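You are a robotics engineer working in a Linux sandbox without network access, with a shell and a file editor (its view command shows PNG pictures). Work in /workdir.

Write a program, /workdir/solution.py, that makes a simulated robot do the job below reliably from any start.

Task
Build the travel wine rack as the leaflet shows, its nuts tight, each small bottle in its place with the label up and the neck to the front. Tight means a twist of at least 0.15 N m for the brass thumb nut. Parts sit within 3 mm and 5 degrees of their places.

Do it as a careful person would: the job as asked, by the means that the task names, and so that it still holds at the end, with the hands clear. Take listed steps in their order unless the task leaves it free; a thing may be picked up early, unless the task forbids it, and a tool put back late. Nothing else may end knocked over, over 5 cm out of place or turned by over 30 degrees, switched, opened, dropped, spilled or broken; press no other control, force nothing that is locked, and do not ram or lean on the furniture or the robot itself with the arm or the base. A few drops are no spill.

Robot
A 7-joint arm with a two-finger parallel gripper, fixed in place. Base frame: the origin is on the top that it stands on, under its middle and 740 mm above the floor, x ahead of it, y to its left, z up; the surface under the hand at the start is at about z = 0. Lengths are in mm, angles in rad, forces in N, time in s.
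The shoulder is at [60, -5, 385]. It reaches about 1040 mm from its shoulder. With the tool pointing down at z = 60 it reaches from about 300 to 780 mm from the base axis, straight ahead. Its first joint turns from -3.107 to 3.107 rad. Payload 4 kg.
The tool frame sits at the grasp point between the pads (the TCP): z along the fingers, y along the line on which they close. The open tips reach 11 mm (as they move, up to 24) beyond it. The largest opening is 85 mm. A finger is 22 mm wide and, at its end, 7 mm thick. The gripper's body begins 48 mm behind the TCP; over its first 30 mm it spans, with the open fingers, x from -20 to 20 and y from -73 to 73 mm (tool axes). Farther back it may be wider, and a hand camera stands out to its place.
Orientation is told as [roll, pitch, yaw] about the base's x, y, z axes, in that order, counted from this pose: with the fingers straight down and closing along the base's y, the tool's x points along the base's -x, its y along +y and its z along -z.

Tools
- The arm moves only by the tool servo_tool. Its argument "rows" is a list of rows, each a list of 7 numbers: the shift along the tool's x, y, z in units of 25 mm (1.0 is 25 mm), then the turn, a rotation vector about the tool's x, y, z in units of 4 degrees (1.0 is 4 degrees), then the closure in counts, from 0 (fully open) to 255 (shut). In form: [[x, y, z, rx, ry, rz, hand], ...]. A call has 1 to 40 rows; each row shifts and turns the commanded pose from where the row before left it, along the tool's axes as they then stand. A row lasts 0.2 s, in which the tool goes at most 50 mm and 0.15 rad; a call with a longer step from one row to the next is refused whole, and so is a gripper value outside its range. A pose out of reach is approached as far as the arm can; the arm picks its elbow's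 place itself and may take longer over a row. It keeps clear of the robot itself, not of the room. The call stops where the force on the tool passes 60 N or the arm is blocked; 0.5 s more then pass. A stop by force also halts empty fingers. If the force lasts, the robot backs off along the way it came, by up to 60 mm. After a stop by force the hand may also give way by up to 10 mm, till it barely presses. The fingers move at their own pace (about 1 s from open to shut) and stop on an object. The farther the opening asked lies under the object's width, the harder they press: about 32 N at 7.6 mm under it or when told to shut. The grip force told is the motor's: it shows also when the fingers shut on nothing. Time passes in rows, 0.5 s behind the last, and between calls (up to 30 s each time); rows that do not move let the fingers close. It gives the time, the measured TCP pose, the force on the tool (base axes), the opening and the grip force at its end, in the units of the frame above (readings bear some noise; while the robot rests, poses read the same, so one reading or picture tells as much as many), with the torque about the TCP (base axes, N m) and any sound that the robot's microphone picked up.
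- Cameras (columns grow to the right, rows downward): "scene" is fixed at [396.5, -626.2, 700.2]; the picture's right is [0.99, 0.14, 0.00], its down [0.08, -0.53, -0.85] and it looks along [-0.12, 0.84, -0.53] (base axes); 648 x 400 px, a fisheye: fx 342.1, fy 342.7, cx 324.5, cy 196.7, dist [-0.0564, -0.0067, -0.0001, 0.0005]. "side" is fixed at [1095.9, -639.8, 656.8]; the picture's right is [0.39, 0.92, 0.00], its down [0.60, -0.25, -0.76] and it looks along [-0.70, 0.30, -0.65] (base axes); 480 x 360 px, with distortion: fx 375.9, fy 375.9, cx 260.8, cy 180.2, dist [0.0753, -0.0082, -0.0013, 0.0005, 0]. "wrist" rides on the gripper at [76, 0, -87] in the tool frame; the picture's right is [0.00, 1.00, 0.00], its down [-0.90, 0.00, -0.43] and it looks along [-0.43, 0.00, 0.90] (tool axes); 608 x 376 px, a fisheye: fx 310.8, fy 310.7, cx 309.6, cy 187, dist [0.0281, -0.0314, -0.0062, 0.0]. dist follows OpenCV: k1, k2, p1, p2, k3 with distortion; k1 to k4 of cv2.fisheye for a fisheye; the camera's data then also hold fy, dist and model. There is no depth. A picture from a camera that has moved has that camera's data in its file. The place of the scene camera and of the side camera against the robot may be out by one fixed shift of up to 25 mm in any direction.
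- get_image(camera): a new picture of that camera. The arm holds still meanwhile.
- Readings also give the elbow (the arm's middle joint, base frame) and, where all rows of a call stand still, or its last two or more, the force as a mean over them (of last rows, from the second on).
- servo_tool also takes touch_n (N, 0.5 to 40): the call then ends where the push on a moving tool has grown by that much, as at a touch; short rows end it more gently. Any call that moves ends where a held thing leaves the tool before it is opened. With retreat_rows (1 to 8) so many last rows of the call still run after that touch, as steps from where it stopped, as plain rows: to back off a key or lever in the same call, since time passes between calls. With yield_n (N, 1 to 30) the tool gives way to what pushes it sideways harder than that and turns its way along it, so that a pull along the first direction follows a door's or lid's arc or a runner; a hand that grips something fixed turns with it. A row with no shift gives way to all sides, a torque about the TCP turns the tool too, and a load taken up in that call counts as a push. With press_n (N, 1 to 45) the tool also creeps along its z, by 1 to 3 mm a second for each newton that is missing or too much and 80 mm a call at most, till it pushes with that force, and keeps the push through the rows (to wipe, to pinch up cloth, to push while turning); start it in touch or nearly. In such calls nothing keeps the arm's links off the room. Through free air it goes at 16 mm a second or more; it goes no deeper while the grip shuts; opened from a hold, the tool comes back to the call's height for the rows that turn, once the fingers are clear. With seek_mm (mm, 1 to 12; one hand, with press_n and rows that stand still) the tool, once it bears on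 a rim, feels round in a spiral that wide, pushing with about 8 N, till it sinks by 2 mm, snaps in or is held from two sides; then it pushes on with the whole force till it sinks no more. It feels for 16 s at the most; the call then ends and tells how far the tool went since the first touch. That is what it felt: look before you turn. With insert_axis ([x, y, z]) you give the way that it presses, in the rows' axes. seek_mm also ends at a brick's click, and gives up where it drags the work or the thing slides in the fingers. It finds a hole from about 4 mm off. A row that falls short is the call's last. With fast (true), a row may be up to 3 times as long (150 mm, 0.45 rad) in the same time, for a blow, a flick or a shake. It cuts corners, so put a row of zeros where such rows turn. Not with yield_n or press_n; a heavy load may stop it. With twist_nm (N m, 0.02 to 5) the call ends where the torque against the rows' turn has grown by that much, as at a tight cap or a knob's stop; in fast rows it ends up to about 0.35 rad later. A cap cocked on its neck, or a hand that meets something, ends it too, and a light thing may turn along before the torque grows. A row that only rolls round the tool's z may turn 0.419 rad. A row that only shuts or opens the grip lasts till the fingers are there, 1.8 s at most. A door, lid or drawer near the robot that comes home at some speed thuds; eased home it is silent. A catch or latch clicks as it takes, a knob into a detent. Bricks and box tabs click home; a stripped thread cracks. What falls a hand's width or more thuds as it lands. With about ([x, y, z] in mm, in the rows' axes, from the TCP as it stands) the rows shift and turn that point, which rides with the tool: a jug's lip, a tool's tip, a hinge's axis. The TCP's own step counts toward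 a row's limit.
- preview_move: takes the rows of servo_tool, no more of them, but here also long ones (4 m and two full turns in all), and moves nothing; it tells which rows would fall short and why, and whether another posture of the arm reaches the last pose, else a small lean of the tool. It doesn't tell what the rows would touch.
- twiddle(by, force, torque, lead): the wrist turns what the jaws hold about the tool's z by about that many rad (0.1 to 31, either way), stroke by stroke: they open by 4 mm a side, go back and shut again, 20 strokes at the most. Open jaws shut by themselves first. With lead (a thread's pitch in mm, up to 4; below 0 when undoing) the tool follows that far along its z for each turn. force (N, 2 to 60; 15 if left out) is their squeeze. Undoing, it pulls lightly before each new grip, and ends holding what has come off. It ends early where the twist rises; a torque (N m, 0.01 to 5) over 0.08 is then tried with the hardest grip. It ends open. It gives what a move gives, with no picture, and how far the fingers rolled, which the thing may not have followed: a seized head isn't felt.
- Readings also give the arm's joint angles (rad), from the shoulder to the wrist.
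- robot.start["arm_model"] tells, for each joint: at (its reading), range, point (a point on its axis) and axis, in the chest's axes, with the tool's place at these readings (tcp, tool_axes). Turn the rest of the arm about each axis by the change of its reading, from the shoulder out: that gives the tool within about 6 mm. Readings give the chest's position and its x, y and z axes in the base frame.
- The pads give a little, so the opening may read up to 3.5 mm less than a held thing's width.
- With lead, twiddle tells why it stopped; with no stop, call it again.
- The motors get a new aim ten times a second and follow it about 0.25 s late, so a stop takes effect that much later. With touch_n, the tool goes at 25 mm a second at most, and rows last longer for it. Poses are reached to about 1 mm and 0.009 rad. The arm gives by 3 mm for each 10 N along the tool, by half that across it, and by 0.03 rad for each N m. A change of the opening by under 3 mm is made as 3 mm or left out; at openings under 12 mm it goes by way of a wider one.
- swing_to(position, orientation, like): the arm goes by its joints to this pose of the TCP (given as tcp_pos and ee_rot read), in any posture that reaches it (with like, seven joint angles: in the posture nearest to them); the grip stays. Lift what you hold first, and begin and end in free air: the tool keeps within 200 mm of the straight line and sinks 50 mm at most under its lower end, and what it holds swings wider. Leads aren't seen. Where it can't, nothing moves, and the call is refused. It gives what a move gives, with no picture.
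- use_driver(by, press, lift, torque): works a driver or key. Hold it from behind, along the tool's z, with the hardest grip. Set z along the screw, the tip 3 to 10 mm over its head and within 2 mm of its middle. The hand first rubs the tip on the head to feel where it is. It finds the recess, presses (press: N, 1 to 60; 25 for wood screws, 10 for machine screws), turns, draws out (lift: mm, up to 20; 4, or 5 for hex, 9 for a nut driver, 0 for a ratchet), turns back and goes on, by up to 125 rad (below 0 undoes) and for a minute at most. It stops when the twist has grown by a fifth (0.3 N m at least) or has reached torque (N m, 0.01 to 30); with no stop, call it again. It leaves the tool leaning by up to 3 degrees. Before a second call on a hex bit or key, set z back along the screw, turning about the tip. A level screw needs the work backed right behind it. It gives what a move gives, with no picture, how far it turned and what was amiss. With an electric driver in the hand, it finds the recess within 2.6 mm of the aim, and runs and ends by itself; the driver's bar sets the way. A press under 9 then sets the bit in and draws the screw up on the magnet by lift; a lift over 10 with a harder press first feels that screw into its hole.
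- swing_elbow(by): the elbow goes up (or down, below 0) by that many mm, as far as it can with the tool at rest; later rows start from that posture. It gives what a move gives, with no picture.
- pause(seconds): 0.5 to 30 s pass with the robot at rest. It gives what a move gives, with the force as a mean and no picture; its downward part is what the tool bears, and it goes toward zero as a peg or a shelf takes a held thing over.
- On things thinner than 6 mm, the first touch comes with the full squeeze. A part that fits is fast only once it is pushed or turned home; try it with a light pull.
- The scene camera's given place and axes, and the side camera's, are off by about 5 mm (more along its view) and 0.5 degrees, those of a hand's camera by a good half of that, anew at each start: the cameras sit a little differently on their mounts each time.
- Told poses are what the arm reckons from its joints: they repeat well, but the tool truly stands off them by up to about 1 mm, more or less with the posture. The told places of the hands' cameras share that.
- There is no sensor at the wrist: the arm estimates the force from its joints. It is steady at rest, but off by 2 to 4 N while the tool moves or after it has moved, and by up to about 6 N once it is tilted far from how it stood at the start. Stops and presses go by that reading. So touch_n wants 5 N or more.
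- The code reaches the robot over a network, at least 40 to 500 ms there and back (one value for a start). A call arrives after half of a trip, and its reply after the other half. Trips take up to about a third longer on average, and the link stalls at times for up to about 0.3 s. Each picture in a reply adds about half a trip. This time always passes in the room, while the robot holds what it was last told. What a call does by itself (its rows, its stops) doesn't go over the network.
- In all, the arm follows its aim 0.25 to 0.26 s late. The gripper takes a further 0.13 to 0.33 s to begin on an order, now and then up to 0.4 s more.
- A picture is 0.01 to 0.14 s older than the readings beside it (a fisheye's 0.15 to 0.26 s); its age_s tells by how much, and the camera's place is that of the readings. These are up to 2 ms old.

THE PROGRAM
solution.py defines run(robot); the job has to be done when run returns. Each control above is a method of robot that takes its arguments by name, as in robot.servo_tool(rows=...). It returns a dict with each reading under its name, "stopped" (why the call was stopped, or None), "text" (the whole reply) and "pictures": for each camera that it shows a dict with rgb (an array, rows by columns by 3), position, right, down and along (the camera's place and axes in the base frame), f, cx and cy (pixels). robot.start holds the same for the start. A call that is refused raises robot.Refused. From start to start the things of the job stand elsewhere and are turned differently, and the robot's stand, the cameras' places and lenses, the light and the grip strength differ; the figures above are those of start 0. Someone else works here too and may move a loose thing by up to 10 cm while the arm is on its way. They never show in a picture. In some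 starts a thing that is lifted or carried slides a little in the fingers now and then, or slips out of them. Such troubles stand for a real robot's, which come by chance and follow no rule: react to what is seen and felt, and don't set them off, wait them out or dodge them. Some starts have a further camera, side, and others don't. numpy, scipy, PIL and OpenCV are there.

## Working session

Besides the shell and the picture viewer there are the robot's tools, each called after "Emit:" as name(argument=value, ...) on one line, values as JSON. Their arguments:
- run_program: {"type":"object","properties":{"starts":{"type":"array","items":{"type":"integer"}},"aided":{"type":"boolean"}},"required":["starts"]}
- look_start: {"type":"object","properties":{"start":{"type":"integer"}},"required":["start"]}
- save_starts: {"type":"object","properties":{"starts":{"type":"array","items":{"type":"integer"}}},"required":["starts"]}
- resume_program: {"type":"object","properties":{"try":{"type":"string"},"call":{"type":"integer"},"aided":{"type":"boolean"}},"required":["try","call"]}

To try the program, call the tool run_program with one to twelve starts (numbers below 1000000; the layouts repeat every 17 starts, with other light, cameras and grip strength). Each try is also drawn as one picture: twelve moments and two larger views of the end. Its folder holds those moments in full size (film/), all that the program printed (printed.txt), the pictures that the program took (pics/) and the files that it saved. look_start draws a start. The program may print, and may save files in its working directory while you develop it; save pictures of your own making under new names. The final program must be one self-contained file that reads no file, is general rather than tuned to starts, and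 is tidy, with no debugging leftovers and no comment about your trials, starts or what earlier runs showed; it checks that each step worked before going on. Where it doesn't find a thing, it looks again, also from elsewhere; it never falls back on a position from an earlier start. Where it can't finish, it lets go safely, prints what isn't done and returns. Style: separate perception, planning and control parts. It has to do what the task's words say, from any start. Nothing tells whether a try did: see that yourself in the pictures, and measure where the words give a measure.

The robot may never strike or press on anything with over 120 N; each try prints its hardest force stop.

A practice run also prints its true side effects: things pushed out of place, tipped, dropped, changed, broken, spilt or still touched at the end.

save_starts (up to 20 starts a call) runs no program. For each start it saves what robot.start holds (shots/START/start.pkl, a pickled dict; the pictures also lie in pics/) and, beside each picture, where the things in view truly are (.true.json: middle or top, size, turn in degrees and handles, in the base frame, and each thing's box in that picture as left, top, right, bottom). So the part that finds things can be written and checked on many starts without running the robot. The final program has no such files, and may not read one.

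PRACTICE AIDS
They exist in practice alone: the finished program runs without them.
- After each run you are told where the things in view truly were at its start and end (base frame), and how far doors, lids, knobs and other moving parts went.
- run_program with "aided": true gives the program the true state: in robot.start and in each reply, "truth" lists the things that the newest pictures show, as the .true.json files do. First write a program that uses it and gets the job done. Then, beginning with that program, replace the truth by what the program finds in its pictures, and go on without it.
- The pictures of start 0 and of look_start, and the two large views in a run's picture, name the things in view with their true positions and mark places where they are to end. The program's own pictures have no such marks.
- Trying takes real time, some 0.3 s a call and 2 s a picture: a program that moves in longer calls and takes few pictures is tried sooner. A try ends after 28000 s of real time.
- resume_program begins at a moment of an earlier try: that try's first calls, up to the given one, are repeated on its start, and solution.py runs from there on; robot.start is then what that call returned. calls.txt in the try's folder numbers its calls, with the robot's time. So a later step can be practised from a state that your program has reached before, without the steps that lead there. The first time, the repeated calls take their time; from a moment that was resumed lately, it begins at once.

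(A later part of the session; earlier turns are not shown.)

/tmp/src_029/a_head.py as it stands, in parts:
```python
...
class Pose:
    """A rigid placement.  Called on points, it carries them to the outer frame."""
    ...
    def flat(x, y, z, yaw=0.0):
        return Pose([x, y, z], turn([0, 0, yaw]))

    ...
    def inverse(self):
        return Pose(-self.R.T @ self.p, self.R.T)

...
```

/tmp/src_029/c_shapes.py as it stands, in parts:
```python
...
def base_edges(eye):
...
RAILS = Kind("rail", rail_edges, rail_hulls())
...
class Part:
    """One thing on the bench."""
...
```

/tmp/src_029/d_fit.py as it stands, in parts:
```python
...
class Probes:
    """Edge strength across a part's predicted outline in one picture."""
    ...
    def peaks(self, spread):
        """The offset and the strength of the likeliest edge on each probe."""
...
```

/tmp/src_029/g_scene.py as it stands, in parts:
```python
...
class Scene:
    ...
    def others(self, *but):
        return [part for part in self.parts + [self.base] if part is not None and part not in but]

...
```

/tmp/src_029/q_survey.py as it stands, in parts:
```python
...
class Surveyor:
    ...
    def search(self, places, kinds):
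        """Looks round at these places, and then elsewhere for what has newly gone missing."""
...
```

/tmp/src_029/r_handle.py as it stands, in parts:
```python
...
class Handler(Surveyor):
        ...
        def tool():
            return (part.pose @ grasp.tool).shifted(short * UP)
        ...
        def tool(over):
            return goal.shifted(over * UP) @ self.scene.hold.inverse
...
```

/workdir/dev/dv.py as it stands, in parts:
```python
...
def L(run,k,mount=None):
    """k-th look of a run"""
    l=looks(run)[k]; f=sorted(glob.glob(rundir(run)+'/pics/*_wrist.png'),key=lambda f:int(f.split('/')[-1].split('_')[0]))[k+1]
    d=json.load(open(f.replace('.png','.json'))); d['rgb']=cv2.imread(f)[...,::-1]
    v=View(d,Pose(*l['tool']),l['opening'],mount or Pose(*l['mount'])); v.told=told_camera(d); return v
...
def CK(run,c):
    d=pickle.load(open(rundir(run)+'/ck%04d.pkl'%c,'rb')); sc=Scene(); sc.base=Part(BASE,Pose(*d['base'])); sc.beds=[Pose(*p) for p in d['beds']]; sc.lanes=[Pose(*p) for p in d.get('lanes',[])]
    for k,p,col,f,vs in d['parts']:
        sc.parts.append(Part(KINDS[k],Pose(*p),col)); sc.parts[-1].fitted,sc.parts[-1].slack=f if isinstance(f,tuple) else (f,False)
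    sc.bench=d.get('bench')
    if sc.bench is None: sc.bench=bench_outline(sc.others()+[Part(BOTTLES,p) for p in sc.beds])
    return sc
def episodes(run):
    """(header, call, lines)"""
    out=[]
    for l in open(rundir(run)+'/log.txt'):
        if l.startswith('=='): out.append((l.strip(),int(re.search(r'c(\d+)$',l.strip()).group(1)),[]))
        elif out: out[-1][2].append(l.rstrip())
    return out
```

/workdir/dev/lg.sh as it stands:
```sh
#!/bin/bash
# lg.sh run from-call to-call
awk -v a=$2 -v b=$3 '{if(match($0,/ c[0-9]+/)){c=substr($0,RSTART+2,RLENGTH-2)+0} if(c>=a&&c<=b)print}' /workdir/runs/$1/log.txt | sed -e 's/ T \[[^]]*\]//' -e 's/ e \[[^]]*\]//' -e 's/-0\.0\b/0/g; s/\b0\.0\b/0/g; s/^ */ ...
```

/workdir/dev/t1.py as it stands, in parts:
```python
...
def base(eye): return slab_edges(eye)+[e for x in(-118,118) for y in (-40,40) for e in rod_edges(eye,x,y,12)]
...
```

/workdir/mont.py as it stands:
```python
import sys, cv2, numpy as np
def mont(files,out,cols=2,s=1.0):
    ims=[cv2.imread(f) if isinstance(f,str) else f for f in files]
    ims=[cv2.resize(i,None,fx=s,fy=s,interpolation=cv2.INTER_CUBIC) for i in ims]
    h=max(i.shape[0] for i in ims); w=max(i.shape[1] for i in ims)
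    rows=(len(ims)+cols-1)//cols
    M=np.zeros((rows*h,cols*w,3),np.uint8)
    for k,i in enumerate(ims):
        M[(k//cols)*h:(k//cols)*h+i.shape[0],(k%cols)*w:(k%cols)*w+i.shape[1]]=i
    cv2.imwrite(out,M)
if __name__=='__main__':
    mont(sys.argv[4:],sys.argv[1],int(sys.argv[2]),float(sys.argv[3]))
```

```bash
cd /workdir; for s in 219 220; do echo "--- $s"; tail -n 12 runs/029_start$s/log.txt | cut -c1-170; tail -n 3 runs/029_start$s/calls.txt; cat runs/029_start$s/printed.txt | tail -5; ls -la --time-style=full-iso runs/029_start$s | grep -v "ck0" ; done; for s in 214 215 216 217 218 219 220 221 222 223 224 225; do echo $s $(stat -c '%y' runs/029_start$s/ck00* | sort | head -1 | cut -c12-19) $(stat -c '%y' runs/029_start$s/log.txt | cut -c12-19) $(stat -c '%y' runs/029_start$s/film.png | cut -c12-19); done; free -m; df -h /workdir /tmp; dmesg 2>/dev/null | tail -5
```

```text
--- 219
    > c487 t879 [490.6 -274.2 179.0] e [0.0 0.0 0.0 0.0 0.0 0.0] F [-0.8 -1.5 1.1] T [0.16 -0.50 -0.17] w 0.0 g17 el37 J [0.25 -2.26] -2.21 r 5: the held thing left the t
!! MISHAP c487 stopped in row 5: the held thing left the tool; the commanded pose is now the measured one
    grip26 c488 t881 [490.7 -274.3 179.0] e [0.1 -0.1 0.0 0.1 0.1 -0.1] F [-0.1 -0.9 1.8] T [0.09 -0.35 -0.09] w 26.0 g0 el37 J [0.25 -2.26] -2.21 
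    swing_elbow  c497 t898 [490.5 -274.3 255.3] e [0.0 0.0 0.0 0.0 0.0 0.0] F [0.4 -0.7 0.4] T [-0.02 0.05 0.07] w 85.1 g0 el58 J [-0.34 0.61] 0.80 
  L115  nut [4.3 0.7 1.4 -0.0 -0.0 -0.0] q0.97 dome1.0 flank0.9 foot1.0
  L115  nut [4.2 0.7 1.6 -0.0 0.0 -0.0] q0.99 dome1.0 flank1.0 foot1.0
find L112 [491 -274 179] missing rail rail | 
    swing_elbow  c500 t918 [490.6 -274.4 255.3] e [0.0 0.0 0.0 0.0 0.0 0.0] F [-0.4 0.0 1.6] T [0.11 -0.20 0.07] w 85.1 g0 el46 J [-0.26 2.21] 2.35 
  L119  rail [-4.0 -1.7 2.0 -0.0 0.0 -4.0] q0.95 end1.0 foot1.0 hole1.0 lip1.0 ridge0.8 top1.0
find L116 [780 -409 5] missing rail | 
find L120 [706 -372 5] missing rail | 
    swing_elbow  c520 t965 [449.2 -230.6 300.1] e [0.0 0.0 0.0 0.0 0.0 0.0] F [1.1 -2.8 0.3] T [0.45 -0.03 0.07] w 85.1 g0 el6 J [-0.00 2.69] 2.69 
520 965.3 s swing_elbow
521 983.8 s servo_tool
522 988.9 s get_image
Trying again: stopped in row 5: the held thing left the tool; the commanded pose is now the measured one.
total 71796
drwxr-xr-x  4 agent agent    4096 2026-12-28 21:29:15.576214836 +0000 .
drwxr-xr-x 88 agent agent    4096 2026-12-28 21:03:52.188150582 +0000 ..
-rw-r--r--  1 agent agent   11747 1970-01-01 00:00:00.000000000 +0000 calls.txt
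drwxr-xr-x  2 agent agent    4096 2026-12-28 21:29:15.528214834 +0000 film
-rw-r--r--  1 agent agent 1794097 1970-01-01 00:00:00.000000000 +0000 film.png
-rw-r--r--  1 agent agent   34604 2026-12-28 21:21:22.880194898 +0000 log.txt
-rw-r--r--  1 agent agent   66289 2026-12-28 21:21:10.856194391 +0000 looks.txt
drwxr-xr-x  2 agent agent   12288 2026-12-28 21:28:53.728213914 +0000 pics
-rw-r--r--  1 agent agent     106 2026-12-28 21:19:53.202961750 +0000 printed.txt
-rw-r--r--  1 agent agent  105227 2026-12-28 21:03:49.007195784 +0000 solution.py
--- 220
    swing_elbow  c538 t1032 [394.8 -239.9 299.7] e [0.0 0.0 0.0 0.0 0.0 0.0] F [-1.8 1.2 -0.9] T [-0.06 -0.30 -0.09] w 85.2 g0 el40 J [0.41 -0.32] -0.50 
    swing_elbow  c541 t1038 [393.2 -239.7 300.3] e [0.0 0.0 0.0 0.0 0.0 0.0] F [-1.3 1.8 -0.6] T [-0.21 -0.24 -0.19] w 85.2 g0 el42 J [0.43 -1.42] -1.60 
find L122 [394 -240 43] missing rail | 
    swing_elbow  c544 t1054 [394.5 -239.4 300.2] e [0.0 0.0 0.0 0.0 0.0 0.0] F [-1.5 0.9 -2.8] T [-0.12 -0.47 -0.04] w 85.2 g0 el40 J [0.42 -2.53] -2.70 
    swing_elbow  c546 t1058 [432.5 -352.1 299.8] e [0.0 0.0 0.0 0.0 0.0 0.0] F [-2.2 0.9 -0.4] T [-0.20 -0.40 -0.14] w 85.2 g0 el20 J [0.19 -2.61] -2.70 
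    swing_elbow  c553 t1070 [433.1 -351.4 300.1] e [0.0 0.0 0.0 0.0 0.0 0.0] F [-1.9 0.5 -0.8] T [-0.06 -0.41 -0.12] w 85.2 g0 el24 J [-0.13 -0.56] -0.51 
    swing_elbow  c556 t1076 [433.1 -351.4 300.5] e [0.0 0.0 0.0 0.0 0.0 0.0] F [-2.8 0.5 0.2] T [0.09 -0.37 -0.23] w 85.2 g0 el22 J [-0.12 0.45] 0.50 
    swing_elbow  c559 t1082 [433.1 -351.1 299.1] e [0.0 0.0 0.0 0.0 0.0 0.0] F [-1.1 1.0 -0.3] T [-0.16 -0.27 -0.05] w 85.2 g0 el25 J [-0.14 1.53] 1.60 
find L128 [433 -352 45] missing rail | 
    swing_elbow  c562 t1095 [433.2 -351.9 300.0] e [0.0 0.0 0.0 0.0 0.0 0.0] F [-1.9 -0.7 -1.9] T [-0.07 -0.44 0.00] w 85.2 g0 el35 J [-0.21 2.60] 2.70 
find L134 [375 -123 46] missing rail | 
    swing_elbow  c577 t1135 [211.6 -335.9 301.0] e [0.0 0.0 0.0 0.0 0.0 0.0] F [-1.1 1.4 -1.7] T [-0.19 0.00 -0.21] w 85.2 g0 el38 J [0.48 -2.53] -2.70 
587 1154.4 s get_image
588 1158.4 s servo_tool
589 1158.7 s get_image
Trying again: stopped in row 4: the held thing left the tool; the commanded pose is now the measured one.
total 66436
drwxr-xr-x  4 agent agent    4096 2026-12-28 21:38:35.856238468 +0000 .
drwxr-xr-x 88 agent agent    4096 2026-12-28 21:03:52.188150582 +0000 ..
-rw-r--r--  1 agent agent   13349 1970-01-01 00:00:00.000000000 +0000 calls.txt
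drwxr-xr-x  2 agent agent    4096 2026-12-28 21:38:35.800238465 +0000 film
-rw-r--r--  1 agent agent 1790101 1970-01-01 00:00:00.000000000 +0000 film.png
-rw-r--r--  1 agent agent   35677 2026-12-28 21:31:53.124221481 +0000 log.txt
-rw-r--r--  1 agent agent   77631 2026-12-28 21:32:07.092222070 +0000 looks.txt
drwxr-xr-x  2 agent agent   12288 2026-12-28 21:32:07.076222069 +0000 pics
-rw-r--r--  1 agent agent     106 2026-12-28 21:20:50.280193523 +0000 printed.txt
-rw-r--r--  1 agent agent  105227 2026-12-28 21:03:51.625934467 +0000 solution.py
214 21:06:32 22:36:57 00:00:00
215 21:05:50 22:18:28 00:00:00
216 21:06:09 22:12:01 00:00:00
217 21:05:55 22:12:27 00:00:00
218 21:05:54 22:16:25 00:00:00
219 21:06:26 21:21:22 00:00:00
220 21:06:36 21:31:53 00:00:00
221 21:06:04 22:08:37 00:00:00
222 22:12:02 00:00:00
223 21:05:47 22:06:21 00:00:00
224 21:06:12 22:12:21 00:00:00
225 21:06:33 22:25:03 00:00:00
               total        used        free      shared  buff/cache   available
Mem:            3984         362        3594          13         269        3622
Swap:              0           0           0
Filesystem      Size  Used Avail Use% Mounted on
/dev/vda        252G   12G   70G  15% /
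/dev/vda        252G   12G   70G  15% /stat: cannot statx 'runs/029_start222/ck00*': No such file or directory
```

```bash
cd /workdir && W=150 dev/lg.sh 029_start219 462 489 | tail -22; echo; grep -n "MISHAP" runs/029_start220/log.txt; W=150 dev/lg.sh 029_start220 470 510 | tail -30; for s in 214 215 221 223; do echo "-- $s"; grep -B3 "MISHAP" runs/029_start$s/log.txt | cut -c1-120; done
```

```text
>to c462 t842 [771.4 -408.3 34.1] F [0.1 -1.5 0.8] w 25.3 g0 el14 J [-0.10 0.74] 0.62 
land2 c465 t848 [770.7 -409.0 34.3] F [0.4 -1.7 1.3] w 25.3 g0 el15 J [-0.10 0.74] 0.61 
L107  rail [0.1 -0.1 -0.4 0 0 0.1] q0.95 lip1.0 top0.9
grip0 c467 t850 [770.8 -409.0 34.5] F [0.3 -1.7 1.4] w 16.0 g22 el15 J [-0.10 0.74] 0.61 
L108 HELD rail [-0.1 0.2 -0.1 0 -0.3 -0.1] q1.00 lip1.0 top1.0
L109 HELD rail [0 0.1 0 0 -0.1 0] q0.96 lip0.9 top1.0
L109  base [-0.1 0.5 0 0 0 -0.5] q0.89 rod1.0 slab0.9 tip0.9
>to c477 t865 [488.5 -273.0 168.6] F [-0.1 -0.1 1.8] w 16.0 g22 el35 J [0.23 -2.23] -2.18 
z 139.1
land2 c480 t870 [489.0 -273.5 169.3] F [-0.5 -0.2 0.3] w 16.0 g22 el37 J [0.24 -2.24] -2.19 
>to c481 t872 [489.7 -273.6 156.9] F [-0.6 0.1 0.4] w 16.0 g22 el33 J [0.22 -2.26] -2.19 
z 127.4
L110 HELD rail [-0.1 0 0 0 0.5 0.2] q0.93 lip0.8 top1.0
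>to c484 t876 [489.4 -272.8 144.6] F [1.2 -0.3 -3.9] w 16.0 g22 el36 J [0.23 -2.27] -2.19 r 6: touch
z 115.2
L111 HELD rail [-0.6 0 0.4 0 3.3 0.2] q0.97 lip0.9 top1.0
> c487 t879 [490.6 -274.2 179.0] F [-0.8 -1.5 1.1] w 0 g17 el37 J [0.25 -2.26] -2.21 r 5: the held thing left the tool
!! MISHAP c487 stopped in row 5: the held thing left the tool; the commanded pose is now the measured one
grip26 c488 t881 [490.7 -274.3 179.0] F [-0.1 -0.9 1.8] w 26.0 g0 el37 J [0.25 -2.26] -2.21 

316:!! MISHAP c483 stopped in row 4: the held thing left the tool; the commanded pose is now the measured one
>to c472 t885 [368.2 -255.5 167.2] F [-0.1 0 -0.7] w 15.9 g21 el28 J [-0.12 2.71] 2.66 
z 138.8
land5 c479 t899 [367.4 -256.5 167.4] F [1.0 -0.4 -2.0] w 15.9 g21 el26 J [-0.11 2.72] 2.66 
>to c480 t901 [367.7 -256.7 156.0] F [0.4 -0.6 2.3] w 15.9 g21 el27 J [-0.11 2.72] 2.66 
z 127.5
L105 HELD rail [-1.1 0.1 -0.2 0 4.8 0.1] q0.84 lip0.7 top0.9
> c483 t904 [367.6 -258.1 191.6] F [0.2 0.3 -1.2] w 0 g15 el29 J [-0.12 2.73] 2.68 r 4: the held thing left the tool
!! MISHAP c483 stopped in row 4: the held thing left the tool; the commanded pose is now the measured one
grip26 c484 t906 [367.6 -258.1 191.3] F [0 0.7 -0.8] w 26.0 g0 el29 J [-0.12 2.73] 2.68 
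L109  nut [-5.2 0.4 1.5 0 0 0] q0.98 dome1.0 flank0.9 foot1.0
L109  nut [11.3 -1.4 2.0 0 0 0] q1.00 dome1.0 flank1.0 foot1.0
find L106 [368 -258 192] missing rail | 
find L110 [730 -463 6] missing rail | 
-- 214
    grip0 c509 t982 [521.6 -303.5 33.9] e [0.2 -0.0 0.9 -0.1 -0.2 -0.1] F [0.2 0.3 0.9] T [0.04 -0.20 0.00] w 20.8 g32 e
  L111 HELD nut [0.0 0.3 0.7 0.0 0.0 -0.0] q0.96 dome0.9 foot1.0
    > c512 t986 [521.4 -303.6 219.8] e [0.0 0.0 0.0 0.0 0.0 0.0] F [0.2 0.2 0.6] T [-0.10 -0.08 -0.06] w 0.0 g24 el8 J [
!! MISHAP c512 stopped in row 4: the held thing left the tool; the commanded pose is now the measured one
-- 215
  L95  rail [-0.4 -0.4 -0.2 0.0 -0.0 -0.0] q0.92 lip0.8 top0.9
    grip0 c410 t732 [628.2 -463.4 33.9] e [-0.2 -0.0 0.1 -0.2 0.1 0.0] F [-0.6 -1.8 -0.6] T [0.11 -0.37 -0.23] w 16.0 g3
    > c411 t733 [628.6 -463.6 74.1] e [0.0 0.0 0.0 0.0 0.0 0.0] F [0.8 -1.2 -1.6] T [0.23 -0.01 -0.16] w 0.0 g27 el23 J 
!! MISHAP c411 stopped in row 4: the held thing left the tool; the commanded pose is now the measured one
-- 221
  L62  red bottle [-0.2 -0.3 1.7 0.4 0.0 0.1] q0.86 body0.8 cap1.0 collar0.7 crown1.0 heel0.0 label01.0 label11.0 seam0.
  L62  blue bottle [0.4 -0.0 1.6 0.4 -0.0 -0.1] q0.87 body0.7 cap1.0 collar0.7 crown1.0 heel0.2 label01.0 label11.0 seam
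  L62  white bottle [-2.3 -0.3 1.8 -0.9 -0.0 0.1] q0.81 body0.8 cap0.8 collar0.4 crown1.0 heel0.1 label01.0 label10.9 se
!! MISHAP c254 a part is not in its place
--
  L131  nut [0.1 0.6 -0.0 -0.0 -0.0 0.0] q0.89 dome1.0 flank0.6 foot1.0
    grip0 c574 t1224 [569.6 -352.0 31.8] e [-0.2 0.2 0.2 0.0 -0.0 0.1] F [-1.2 0.1 -0.5] T [0.04 -0.22 0.01] w 21.1 g24 
    > c575 t1225 [569.8 -352.2 72.3] e [0.0 0.0 0.0 0.0 0.0 0.0] F [-1.2 -0.6 -3.0] T [-0.03 -0.16 -0.01] w 0.0 g19 el15
!! MISHAP c575 stopped in row 4: the held thing left the tool; the commanded pose is now the measured one
-- 223
  L95  rail [-0.1 -0.0 0.5 0.0 0.0 -0.0] q0.99 lip0.9 top1.0
    grip0 c423 t756 [674.6 -463.2 34.8] e [0.1 0.4 0.4 -0.1 0.1 -0.2] F [-0.2 -0.3 -0.2] T [0.07 0.06 0.01] w 16.1 g41 e
    > c424 t757 [674.3 -463.8 74.6] e [0.0 0.0 0.0 0.0 0.0 0.0] F [1.7 0.6 0.6] T [-0.20 0.31 -0.06] w 0.0 g31 el9 J [0.
!! MISHAP c424 stopped in row 4: the held thing left the tool; the commanded pose is now the measured one
--
  L125  nut [0.3 0.1 -0.1 0.0 -0.0 0.0] q0.97 dome1.0 flank0.9 foot1.0
    grip0 c551 t1182 [567.7 -301.9 32.0] e [0.1 0.0 0.3 -0.1 0.1 -0.1] F [1.7 0.1 0.1] T [-0.09 0.21 -0.05] w 21.1 g42 e
    > c552 t1183 [568.5 -302.9 72.6] e [0.0 0.0 0.0 0.0 0.0 0.0] F [2.3 -2.6 -0.3] T [0.16 0.27 0.00] w 0.0 g20 el9 J [0
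!! MISHAP c552 stopped in row 4: the held thing left the tool; the commanded pose is now the measured one
```

View /workdir/runs/029_start220/film.png

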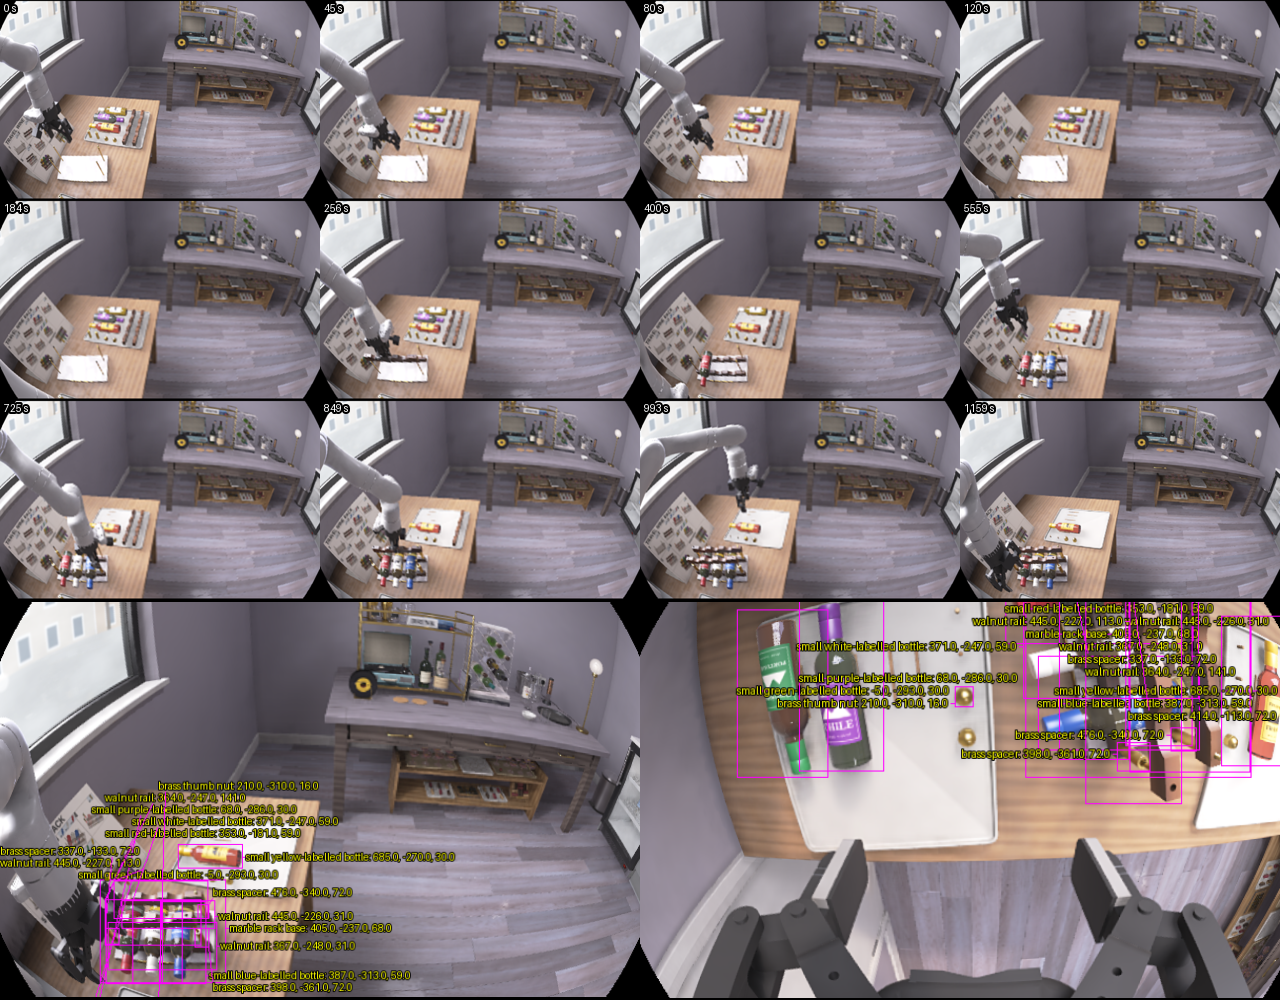

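```bash
cd /workdir && cat > /tmp/p.py <<'EOF'
exec(open('/workdir/dev/dv.py').read())
n=0;bad=0
for d in sorted(glob.glob('/workdir/runs/0[12]*_start*')):
    r=(int(d.split('/')[-1][:3]),int(d.split('start')[1]))
    if r[0] not in (16,20,27,28,29): continue
    for h,c,ls in episodes(r):
        m=re.match(r'== TAKE rail .* to \[(\S+) (\S+) (\S+)',h)
        if not m or abs(abs(float(m.group(2)))-40)>.5: continue
        zs=[l for l in ls if l.strip().startswith('z ')]
        if not zs: continue
        n+=1
        if len(zs)>4 or any('MISHAP' in l for l in ls):
            bad+=1; o=[]
            for l in ls:
                s=l.strip()
                if s.startswith('z '): o.append(s[2:])
                elif 'HELD rail' in s:
                    v=[float(x) for x in re.search(r'\[(.*?)\]',s).group(1).split()]
                    if abs(v[4])>.7 or abs(v[0])>1: o.append('(x%.1f t%.1f)'%(v[0],v[4]))
                elif s.startswith('>to') and 'touch' in s: o.append('T')
                elif 'MISHAP' in s: o.append('MISHAP')
            g=[re.search(r' g(\d+)',l).group(1) for l in ls if 'grip0' in l]
            print(r,'c%d'%c,m.group(2),m.group(3),h.split('pitch,roll')[1].split(']')[0][2:],'g'+g[0],' '.join(o))
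print(n,bad)
EOF
OMP_NUM_THREADS=1 python3 /tmp/p.py
```

```text
(16, 111) c107 -40.0 16.0 0.0 0.0 g33 138.9 T 134.9 139.7 127.9 20.1 T 16.2
(16, 111) c533 40.0 98.0 15.0 -0.0 g33 139.5 127.9 103.1 T 98.7 MISHAP
(16, 113) c107 -40.0 16.0 0.0 0.0 g45 140.3 129.0 T 123.9 MISHAP 8.8 T 5.7
(20, 133) c73 40.0 16.0 0.0 0.0 g26 141.3 128.1 T 123.8 139.5 127.0 T 123.4 139.5 127.5 T 123.7 MISHAP T 4.9
(20, 133) c147 40.0 16.0 0.0 0.0 g26 140.7 T 134.6 139.7 128.1 T 123.1 140.4 128.6 19.9 T 15.4
(20, 134) c182 40.0 16.0 18.0 -0.0 g28 140.4 129.2 (x-0.1 t-1.5) 140.0 128.6 T 52.7 (x1.2 t0.1) (x2.0 t1.7) MISHAP (x-3.7 t0.2) (x-8.9 t-6.8) MISHAP T 41.0
(20, 134) c325 40.0 16.0 30.0 -0.0 g28 (x-1.4 t-0.8) 142.0 T 139.6 (x1.7 t-0.0) 141.1 128.3 20.8 T 16.7 MISHAP
(27, 201) c77 40.0 16.0 0.0 0.0 g21 139.8 128.1 (x-0.4 t2.1) 139.6 127.5 19.5 T 16.4
(27, 203) c74 40.0 16.0 0.0 0.0 g23 141.7 T 135.2 140.2 127.9 T 125.5 T 124.9 (x-0.5 t-1.1) 139.6 128.2 19.4 T 16.7
(27, 203) c565 -40.0 98.0 24.0 0.0 g22 139.1 129.5 (x0.7 t-4.2) 139.2 127.4 102.0 T 99.2
(27, 204) c418 -40.0 98.0 15.0 0.0 g37 139.3 T 136.3 139.8 T 135.8 139.7 T 130.9 (x0.5 t-1.3) 140.1 127.6 102.9 T 98.6
(28, 206) c110 -40.0 16.0 0.0 0.0 g31 139.6 T 134.9 140.7 T 136.6 138.9 T 136.2 140.3 127.7 (x-1.1 t0.9) 22.1 T 15.6
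(28, 213) c112 -40.0 16.0 0.0 0.0 g37 139.0 T 135.0 139.1 T 134.4 (x-0.1 t0.8) 139.3 T 134.9 139.6 T 134.8 139.7 T 132.0 138.0 T 136.5 139.0 T 136.5 138.9 127.0 19.0 T 15.5
(29, 214) c413 -40.0 98.0 -6.0 0.0 g32 140.3 T 137.7 139.6 T 137.4 140.2 T 137.4 140.2 T 137.6 139.8 T 137.4 139.7 127.9 103.2 T 99.0
(29, 216) c75 40.0 16.0 0.0 0.0 g28 (x-1.6 t1.1) 137.6 127.4 (x-0.1 t2.5) 139.3 127.7 21.1 T 15.9
(29, 216) c116 -40.0 16.0 0.0 0.0 g28 (x-1.3 t0.8) 139.4 T 132.8 140.4 T 133.5 140.2 T 133.1 139.9 T 133.3 140.1 T 133.4 140.4 T 134.2 139.9 T 136.0 139.7 127.4 19.0 T 15.5
(29, 217) c109 -40.0 16.0 0.0 0.0 g22 138.5 T 134.2 140.0 127.8 19.6 T 15.1
(29, 218) c531 -40.0 98.0 33.0 -0.0 g29 139.0 128.1 (x-0.7 t3.2) 139.2 T 136.6 139.2 128.6 103.9 T 98.3
(29, 219) c455 40.0 98.0 24.0 -0.0 g22 139.1 127.4 T 115.2 (x-0.6 t3.3) MISHAP
(29, 220) c452 -40.0 98.0 24.0 -0.0 g21 138.8 127.5 (x-1.1 t4.8) MISHAP
196 20
```

```bash
cd /workdir && W=150 dev/lg.sh 029_start216 116 185 | head -60 | cut -c1-125
```

```text
== TAKE rail [100.3 -408.7 5.0 0 0 -0.2] to [0 -40.0 16.0 0 0 180.0] pitch,roll [0 0] c116
L33  rail [0 -0.3 -0.2 0 0 0] q0.96 end1.0 hole1.0 lip0.8 top1.0
L34  rail [-0.2 0.2 0.4 0 0 0] q0.94 end1.0 hole1.0 lip0.7 top1.0
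>to c123 t231 [101.5 -408.6 32.3] F [1.2 1.0 1.0] w 26.3 g0 el16 J [-0.04 1.35] 1.47 
land4 c129 t242 [100.1 -409.1 32.8] F [-0.1 2.1 -0.9] w 26.3 g0 el17 J [-0.04 1.34] 1.47 
L35  rail [0.1 -0.1 0 0 0 0] q0.88 lip0.6 top0.9
grip0 c131 t244 [100.2 -409.2 32.9] F [0.2 2.6 -0.5] w 16.0 g28 el17 J [-0.05 1.35] 1.47 
L36 HELD rail [0 -0.3 -0.1 0 0.3 -0.1] q0.87 lip0.6 top0.9
L37 HELD rail [-1.3 -0.1 -1.2 0 0.8 0] q0.84 lip0.6 top0.9
L37  base [0 0 0 0 0 0.4] q0.88 slab0.9
>to c139 t256 [455.8 -267.8 168.2] F [1.1 1.3 -0.5] w 16.0 g28 el27 J [0.19 -0.67] -0.82 
z 139.4
land5 c145 t268 [455.1 -266.8 169.2] F [1.0 2.4 -1.0] w 16.0 g28 el28 J [0.20 -0.67] -0.82 
>to c146 t269 [454.8 -266.4 161.6] F [-0.3 3.3 1.1] w 16.0 g27 el28 J [0.20 -0.67] -0.82 r 5: touch
z 132.8
L38 HELD rail [0.6 0 0.6 0 0.1 0] q0.85 lip0.7 top0.9
L38  base [-0.1 -0.5 -0.1 0 0 -0.2] q0.92 rod0.8 slab0.9
>to c150 t274 [455.6 -266.8 168.6] F [-0.4 1.3 0.4] w 16.0 g28 el28 J [0.20 -0.67] -0.82 
z 140.4
land4 c155 t284 [455.3 -266.2 168.4] F [-1.7 2.5 -0.3] w 16.0 g28 el29 J [0.20 -0.67] -0.83 
>to c156 t285 [455.0 -266.0 161.7] F [-2.6 0.6 0.7] w 16.0 g28 el28 J [0.20 -0.67] -0.82 r 5: touch
z 133.5
L39 HELD rail [-0.4 0 -0.3 0 0.5 0] q0.83 lip0.6 top0.9
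L39  base [-0.3 0.5 0 0 0 0.1] q0.91 rod0.9 slab0.9
>to c160 t290 [456.2 -266.9 168.7] F [0.4 2.0 -1.1] w 16.0 g28 el30 J [0.21 -0.68] -0.84 
z 140.2
land5 c166 t302 [455.4 -266.4 168.3] F [-0.4 1.5 -1.5] w 16.0 g27 el29 J [0.21 -0.67] -0.83 
>to c167 t303 [455.0 -265.8 161.6] F [-2.4 2.0 -1.3] w 16.0 g28 el30 J [0.21 -0.67] -0.82 r 5: touch
z 133.1
L40 HELD rail [0.1 0 0.1 0 0.1 0] q0.89 lip0.7 top0.9
L40  base [0.2 0 0 0 0 -0.1] q0.88 rod0.9 slab0.9
>to c171 t308 [455.1 -267.0 168.3] F [-0.6 1.8 1.4] w 16.0 g28 el32 J [0.22 -0.67] -0.83 
z 139.9
land1 c173 t311 [454.5 -266.7 167.8] F [0.6 2.6 -0.1] w 16.0 g28 el31 J [0.22 -0.67] -0.83 
>to c174 t313 [454.4 -266.3 161.7] F [0.7 3.2 1.1] w 16.0 g28 el31 J [0.21 -0.67] -0.83 r 5: touch
z 133.3
L41 HELD rail [-0.2 0 0.1 0 0.4 0] q0.84 lip0.6 top0.9
L41  base [-0.2 -0.6 -0.1 0 0 0.1] q0.92 rod0.9 slab0.9
>to c178 t318 [455.7 -267.3 168.4] F [0.9 -0.8 0.6] w 16.0 g28 el32 J [0.22 -0.67] -0.83 
z 140.1
land2 c181 t323 [455.7 -266.6 168.5] F [-0.4 1.6 0.1] w 16.0 g28 el32 J [0.22 -0.67] -0.83 
>to c182 t325 [455.2 -265.8 161.7] F [0.7 2.8 0.4] w 16.0 g28 el32 J [0.22 -0.67] -0.83 r 5: touch
z 133.4
L42 HELD rail [0.1 0 0.3 0 0.4 -0.1] q0.88 lip0.7 top0.9
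L42  base [-0.1 0.4 0 0 0 -0.1] q0.95 rod0.8 slab1.0
```

```bash
cd /workdir && W=150 dev/lg.sh 029_start220 452 471 | cut -c1-125; W=150 dev/lg.sh 028_start213 112 150 | head -32 | cut -c1-125
```

```text
== TAKE rail [730.9 -463.4 5.0 0 0 0.1] to [0 -40.0 98.0 0 0 180.0] pitch,roll [24.0 0] c452
L100  rail [-0.7 0.3 0.8 0 0 0] q1.00 end1.0 hole1.0 lip1.0 top1.0
L101  rail [0.1 -0.1 0.4 0 0 0.1] q0.94 lip0.9 top0.9
>to c459 t865 [719.5 -463.7 34.5] F [-0.4 1.0 -2.3] w 26.4 g0 el14 J [0.21 0.97] 0.71 
land2 c462 t871 [720.6 -463.2 34.6] F [-0.3 2.1 -1.7] w 26.4 g0 el13 J [0.21 0.97] 0.72 
L102  rail [0.2 -0.2 -0.1 0 0 -0.1] q0.94 lip1.0 top0.9
grip0 c464 t873 [720.6 -463.1 34.6] F [-0.1 2.1 -1.4] w 15.9 g21 el13 J [0.21 0.97] 0.72 
L103 HELD rail [0 0.1 -0.1 0 -0.2 0.1] q0.96 lip1.0 top0.9
L104 HELD rail [-0.1 0.1 0.1 0 0.1 -0.1] q0.95 lip1.0 top0.9
L104  base [0.1 -1.8 0 0 0 -0.9] q0.86 rod1.0 slab0.9 tip0.6
== TAKE rail [35.4 -417.4 5.0 0 0 177.7] to [0 -40.0 16.0 0 0 180.0] pitch,roll [0 0] c112
L33  rail [-0.3 0.1 0.5 0 0 0] q1.00 end1.0 hole1.0 lip1.0 top1.0
L34  rail [-0.1 -0.1 0.4 0 0 0] q0.99 end1.0 hole1.0 lip1.0 top1.0
>to c118 t241 [36.5 -418.3 32.1] F [-0.5 -0.2 0.8] w 26.0 g0 el12 J [0.08 -1.34] -1.55 
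land3 c122 t248 [36.0 -417.5 32.4] F [-0.5 -0.6 1.5] w 26.4 g0 el8 J [0.06 -1.40] -1.55 
L35  rail [-0.1 0 0.1 0 0 -0.1] q0.93 lip0.8 top0.9
grip0 c124 t250 [36.3 -417.6 32.6] F [1.5 -0.4 1.3] w 15.9 g37 el7 J [0.06 -1.40] -1.55 
L36 HELD rail [0.1 0.1 0.1 0 -0.2 0.1] q0.91 lip0.8 top0.9
L37 HELD rail [-0.5 0 -0.7 0 0.4 0] q0.83 lip0.6 top0.9
L37  base [-1.0 -0.4 0 0 0 -0.2] q0.98 slab1.0
>to c131 t262 [421.8 -275.0 166.1] F [0.1 1.7 0.9] w 15.9 g37 el30 J [-0.14 -1.51] -1.38 
z 139.0
land1 c133 t265 [421.7 -273.6 166.7] F [0.2 -0.7 -0.1] w 15.9 g37 el30 J [-0.14 -1.51] -1.39 
>to c134 t267 [422.6 -272.6 162.1] F [0 2.2 -1.1] w 15.9 g37 el30 J [-0.14 -1.51] -1.39 r 5: touch
z 135.0
L38 HELD rail [-0.7 0 -0.5 0 0.6 0.1] q0.84 lip0.6 top0.9
L38  base [0.7 -0.1 -0.1 0 0 0] q0.98 rod0.9 slab1.0
>to c138 t272 [421.4 -274.1 166.8] F [-1.8 -0.2 0] w 15.9 g37 el27 J [-0.12 -1.51] -1.40 
z 139.1
land5 c145 t285 [422.0 -274.1 167.0] F [-0.3 -0.7 -1.5] w 15.9 g37 el25 J [-0.11 -1.51] -1.40 
>to c146 t286 [422.2 -272.7 162.1] F [0.2 1.0 0.5] w 15.9 g37 el25 J [-0.11 -1.51] -1.40 r 5: touch
z 134.4
L39 HELD rail [-0.1 0 0.5 0 0.8 0] q0.85 lip0.6 top0.9
L39  base [0.1 0.6 0 0 0 0] q0.95 rod1.0 slab0.9
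>to c150 t291 [421.9 -274.2 166.4] F [-1.7 0.5 1.3] w 15.9 g36 el21 J [-0.08 -1.52] -1.41 
z 139.3
```

```bash
cd /workdir && head -c 700 shots/0/pics/000_wrist.true.json; echo; cat > /tmp/p.py <<'EOF'
exec(open('/workdir/dev/dv.py').read())
rows=[]
for d in sorted(glob.glob('/workdir/runs/0[12]*_start*')):
    r=(int(d.split('/')[-1][:3]),int(d.split('start')[1]))
    if r[0] not in (20,27,28,29): continue
    for h,c,ls in episodes(r):
        m=re.match(r'== TAKE rail .* to \[(\S+) (\S+) (\S+)',h)
        if not m or abs(abs(float(m.group(2)))-40)>.5: continue
        zs=[l for l in ls if l.strip().startswith('z ')]
        if not zs: continue
        V_=lambda s:[float(x) for x in re.search(r'\[(.*?)\]',s).group(1).split()]
        H=[V_(l) for l in ls if 'HELD rail' in l]; B=[V_(l) for l in ls if re.search(r'L\d+  base',l)]
        pitch=float(h.split('pitch,roll')[1].split(']')[0][2:].split()[0])
        if len(H)<2 or not B: continue
        rows.append((len(zs)>4 or any('MISHAP' in l for l in ls),float(m.group(3)),pitch,H[0],H[1],B[0],r,c))
A=lambda i,sel:np.array([x[i] for x in rows if sel(x)])
for name,sel in (('ok low',lambda x:not x[0] and x[1]<50),('ok high',lambda x:not x[0] and x[1]>50)):
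    print(name,len(A(3,sel)))
    for i,n in ((3,'hold1'),(4,'hold2'),(5,'base')):
        a=A(i,sel); print('  ',n,'med',np.median(a,0),'p68',np.percentile(abs(a),68,axis=0),'p95',np.percentile(abs(a),95,axis=0),'max',abs(a).max(0))
for x in rows:
    if x[0] or max(abs(np.array(x[3][:3]+x[4][:3])))>1.5: print('BAD' if x[0] else 'ok ',x[6],x[7],x[1],x[2],*[np.array(x[i])[[0,1,2,4,5]] for i in (3,4)],np.array(x[5])[[0,1,5]])
EOF
OMP_NUM_THREADS=1 python3 /tmp/p.py
```

```text
{"time_s": 0.0, "things": [{"name": "marble rack base", "centre": [358.0, -259.0, 68.0], "size": [270.0, 151.0, 136.0], "yaw": -151.0, "tilt": 0, "foot_top_z": [0.0, 136.0], "box": [69, -138, 342, 120]}, {"name": "small green-labelled bottle", "centre": [-63.0, -290.0, 30.0], "size": [49.0, 49.0, 190.0], "yaw": -179.0, "tilt": 90, "foot_top_z": [5.0, 54.0]}, {"name": "small red-labelled bottle", "centre": [11.0, -285.0, 30.0], "size": [49.0, 49.0, 190.0], "yaw": 1.0, "tilt": 90, "foot_top_z": [5.0, 54.0]}, {"name": "small blue-labelled bottle", "centre": [85.0, -288.0, 30.0], "size": [49.0, 49.0, 190.0], "yaw": -179.0, "tilt": 90, "foot_top_z": [5.0, 54.0], "box": [204, -155, 290, -142]}, {"
ok low 70
   hold1 med [ 0.   0.  -0.1  0.   0.   0. ] p68 [0.2 0.3 0.1 0.  0.2 0.1] p95 [0.5  0.65 0.4  0.   0.4  0.3 ] max [0.7 0.8 0.7 0.  0.5 0.4]
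   hold2 med [ 0.   0.  -0.2  0.   0.   0. ] p68 [0.3  0.   0.49 0.   0.3  0.  ] p95 [0.75 0.1  4.7  0.   0.5  0.1 ] max [1.3 0.1 5.2 0.  0.8 0.1]
   base med [-0.1 -0.1 -0.1  0.   0.   0. ] p68 [0.5 0.3 0.1 0.  0.  0.1] p95 [0.95 0.6  0.2  0.   0.   0.2 ] max [1.9 0.8 0.3 0.  0.  0.2]
ok high 65
   hold1 med [ 0.   0.  -0.1  0.   0.   0. ] p68 [0.2 0.3 0.1 0.  0.2 0.1] p95 [0.5  0.7  0.56 0.   0.78 0.2 ] max [0.8 0.7 0.8 0.  1.6 0.3]
   hold2 med [0. 0. 0. 0. 0. 0.] p68 [0.2  0.1  0.35 0.   0.3  0.1 ] p95 [0.78 0.1  3.44 0.   0.7  0.1 ] max [1.6 0.1 4.7 0.  1.4 0.2]
   base med [ 0.  -0.1  0.   0.   0.   0. ] p68 [0.4 0.4 0.1 0.  0.  0.2] p95 [1.46 1.22 0.1  0.   0.   0.3 ] max [1.6 1.8 0.2 0.  0.  0.5]
ok  (20, 122) 76 16.0 0.0 [-0.5 -0.2 -0.5  0.3 -0. ] [-0.2 -0.  -3.9  0.   0.1] [ 0.3  0.  -0. ]
ok  (20, 122) 490 98.0 33.0 [ 0.1  0.1  0.1 -0.1 -0. ] [ 0.6 -0.1 -2.6  0.4  0. ] [-0.3  0.   0.1]
ok  (20, 130) 345 16.0 0.0 [ 0.   0.1 -0.2  0.1  0.1] [ 0.7  0.  -4.7 -0.5  0. ] [0.4 0.1 0. ]
ok  (20, 130) 726 98.0 6.0 [-0.2 -0.1 -0.1  0.2 -0. ] [-0.4 -0.  -4.7  0.1  0. ] [ 0.  -0.6  0.1]
BAD (20, 133) 73 16.0 0.0 [ 0.4  0.3 -0.6 -0.2 -0. ] [ 0.4 -0.1 -0.5 -0.3 -0.1] [ 0.3 -0.   0. ]
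BAD (20, 133) 147 16.0 0.0 [ 0.2  0.6 -0.2 -0.1  0. ] [ 0.5 -0.  -0.6 -0.3 -0.1] [0.3 0.1 0. ]
BAD (20, 134) 182 16.0 18.0 [-0.1  0.1 -0.   0.2 -0.1] [ 0.3 -0.1 -3.7  0.3 -0. ] [0.6 0.2 0. ]
BAD (20, 134) 325 16.0 30.0 [-0.1 -0.  -0.1 -0.1 -0.1] [-1.4  0.2  3.1 -0.8 -0.2] [-0.3 -0.8 -0.1]
ok  (20, 135) 102 16.0 0.0 [-0.2 -0.3 -0.2 -0.1 -0.2] [-0.2  0.  -4.7  0.2 -0. ] [-0.1 -0.5  0.1]
BAD (27, 201) 77 16.0 0.0 [ 0.1 -0.2 -0.  -0.2  0.1] [ 0.5 -0.  -0.5 -0.1  0. ] [ 0.8  0.  -0.1]
BAD (27, 203) 74 16.0 0.0 [-0.1 -0.5 -0.   0.1 -0.1] [-0.4 -0.  -0.3  0.3 -0. ] [0.8 0.3 0.2]
BAD (27, 203) 565 98.0 24.0 [-0.1  0.5  0.2  0.3 -0.1] [ 0.1 -0.   0.2 -0.1  0. ] [ 0.8 -1.1 -0.6]
BAD (27, 204) 418 98.0 15.0 [ 0.2  0.3 -0.1 -0.4 -0. ] [-0.4  0.   0.3  0.7  0. ] [-0.4  1.5 -0.3]
ok  (27, 209) 78 16.0 0.0 [-0.4 -0.3 -0.2  0.4  0.1] [-0.5  0.  -5.2  0.1  0. ] [-0.3 -0.3  0. ]
ok  (27, 209) 107 16.0 0.0 [-0.5 -0.4 -0.3  0.4  0.1] [-0.2  0.  -3.9  0.1  0. ] [ 0.1 -0.3 -0.2]
ok  (28, 201) 74 16.0 0.0 [ 0.1  0.1  0.1 -0.1 -0. ] [-0.3 -0.1 -1.8  0.5 -0. ] [ 0.2  0.1 -0.1]
BAD (28, 206) 110 16.0 0.0 [-0.  -0.3 -0.1  0.  -0.1] [-0.3  0.1 -2.4 -0.1 -0.1] [-1.2 -0.6 -0.1]
ok  (28, 206) 791 98.0 15.0 [ 0.   0.6 -0.1 -0.1 -0. ] [ 0.1 -0.1 -4.   0.5  0.1] [ 0.  -0.   0.2]
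BAD (28, 213) 112 16.0 0.0 [ 0.1  0.1  0.1 -0.2  0.1] [-0.5 -0.  -0.7  0.4  0. ] [-1.  -0.4 -0.2]
ok  (28, 213) 823 98.0 6.0 [-0.2 -0.  -0.   0.2 -0. ] [-0.  -0.  -2.2  0.  -0. ] [-0.1 -0.3 -0.2]
ok  (29, 214) 77 16.0 0.0 [-0.   0.2 -0.3 -0.1  0. ] [-0.3  0.  -2.9  0.5 -0. ] [-0.6  0.1 -0.1]
ok  (29, 214) 111 16.0 0.0 [ 0.2  0.  -0.1 -0.1 -0. ] [ 0.5 -0.  -5.1 -0.3 -0. ] [-0.3 -0.2 -0. ]
BAD (29, 214) 413 98.0 -6.0 [ 0.2  0.3  0.1 -0.3 -0. ] [-0.2  0.   0.2  0.5  0.1] [ 0.  -0.5  1.5]
BAD (29, 216) 75 16.0 0.0 [ 0.   0.   0.   0.1 -0.1] [-1.6 -0.1 -1.5  1.1  0. ] [ 0.  -0.4 -0.3]
BAD (29, 216) 116 16.0 0.0 [-0.  -0.3 -0.1  0.3 -0.1] [-1.3 -0.1 -1.2  0.8  0. ] [-0.   0.   0.4]
BAD (29, 217) 109 16.0 0.0 [ 0.   0.4 -0.4 -0.2  0.1] [-0.4 -0.  -0.5  0.3  0. ] [-0.8 -0.9 -0. ]
ok  (29, 217) 444 98.0 9.0 [-0.6 -0.1 -0.6  0.9  0.2] [ 0.7 -0.1 -3.2 -1.1  0.1] [-0.4  0.1 -0.1]
ok  (29, 217) 482 98.0 15.0 [-0.5  0.1 -0.6  0.8  0.1] [ 1.6  0.  -3.5 -0.5  0. ] [-0.1  0.2  0.2]
BAD (29, 218) 531 98.0 33.0 [ 0.2 -0.2  0.  -0.  -0. ] [-0.3 -0.   0.6  0.4 -0.1] [ 0.2 -1.  -0.6]
BAD (29, 219) 455 98.0 24.0 [-0.1  0.2 -0.1 -0.3 -0.1] [-0.   0.1 -0.  -0.1 -0. ] [-0.1  0.5 -0.5]
BAD (29, 220) 452 98.0 24.0 [-0.   0.1 -0.1 -0.2  0.1] [-0.1  0.1  0.1  0.1 -0.1] [ 0.1 -1.8 -0.9]
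ok  (29, 221) 72 16.0 0.0 [ 0.1 -0.3 -0.1 -0.1 -0.1] [ 0.3 -0.  -3.8 -0.2 -0.1] [ 0.8 -0.1 -0. ]
ok  (29, 222) 170 16.0 0.0 [-0.   0.1  0.1  0.1 -0. ] [ 0.1  0.  -3.7 -0.2  0.1] [ 0.4 -0.2 -0.1]
ok  (29, 223) 75 16.0 0.0 [-0.2  0.3  0.1  0.2  0. ] [ 0.6 -0.  -4.7 -0.3 -0.1] [ 0.1 -0.1 -0. ]
ok  (29, 223) 375 98.0 6.0 [-0.3 -0.1 -0.2  0.4 -0. ] [ 0.2  0.  -4.  -0.1 -0.1] [ 0.2 -0.2  0. ]
ok  (29, 223) 435 98.0 15.0 [ 0.2 -0.2  0.3  0.4  0.1] [ 0.1  0.  -2.  -0.2  0. ] [-0.3 -0.4  0.3]
ok  (29, 224) 77 16.0 0.0 [-0.1  0.1  0.   0.  -0.1] [ 0.   0.  -4.8 -0.2 -0.1] [-0.5 -0.   0. ]
ok  (29, 224) 487 98.0 33.0 [ 0.  -0.1 -0.  -0.1  0. ] [-0.8 -0.1 -2.1  0.  -0.1] [ 1.6 -0.2 -0.2]
```

```bash
cd /workdir && grep -A25 "c413$" runs/029_start214/log.txt | grep "base" | head -3; grep -A25 "c531$" runs/029_start218/log.txt | grep "base" | head -2;  cat > /tmp/p.py <<'EOF'
exec(open('/workdir/dev/dv.py').read())
ims=[]
for run,c in (((29,220),452),((29,214),413),((29,219),455),((29,218),531)):
    ep=[e for e in episodes(run) if e[1]==c][0]
    k=int(re.search(r'L(\d+)  base',[l for l in ep[2] if '  base' in l][0]).group(1))
    sc=CK(run,c); v=L(run,k)
    rail=Part(RAILS,Pose.flat(*(v.tool.p*[1,1,0]+[0,0,164]),sc.base.pose.yaw))
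    oth=sc.others(sc.base)+[rail]
    im=cv2.resize(v.rgb[...,::-1],None,fx=1.5,fy=1.5,interpolation=cv2.INTER_CUBIC)
    p=Probes(v,base_edges(sc.base.pose.inverse(v.camera.p)),sc.base.pose,4.,oth)
    off,s=p.peaks(2.5)
    for u,n,o in zip(p.pixels,p.normal,off):
        a=(u+.5)*1.5-.5; cv2.circle(im,(int(round(a[0])),int(round(a[1]))),1,(0,255,0) if abs(o)<.8 else (255,0,255),-1)
    ims.append(im)
cv2.imwrite('v/m.png',np.vstack([np.hstack(ims[:2]),np.hstack(ims[2:])]))
EOF
OMP_NUM_THREADS=1 python3 /tmp/p.py
```

```text
  L97  base [0.0 -0.5 -0.0 -0.0 -0.0 1.5] q0.60 slab0.6
  L98  base [-0.0 -0.1 0.0 0.0 -0.0 -0.1] q0.53 slab1.0
  L99  base [-0.0 0.4 0.0 0.0 0.0 0.1] q0.53 slab1.0
  L123  base [0.2 -1.0 -0.0 0.0 -0.0 -0.6] q0.95 rod1.0 slab1.0 tip0.8
  L125  base [-0.4 -0.5 -0.0 0.0 -0.0 -0.2] q0.88 rod1.0 slab0.9 tip0.4
```

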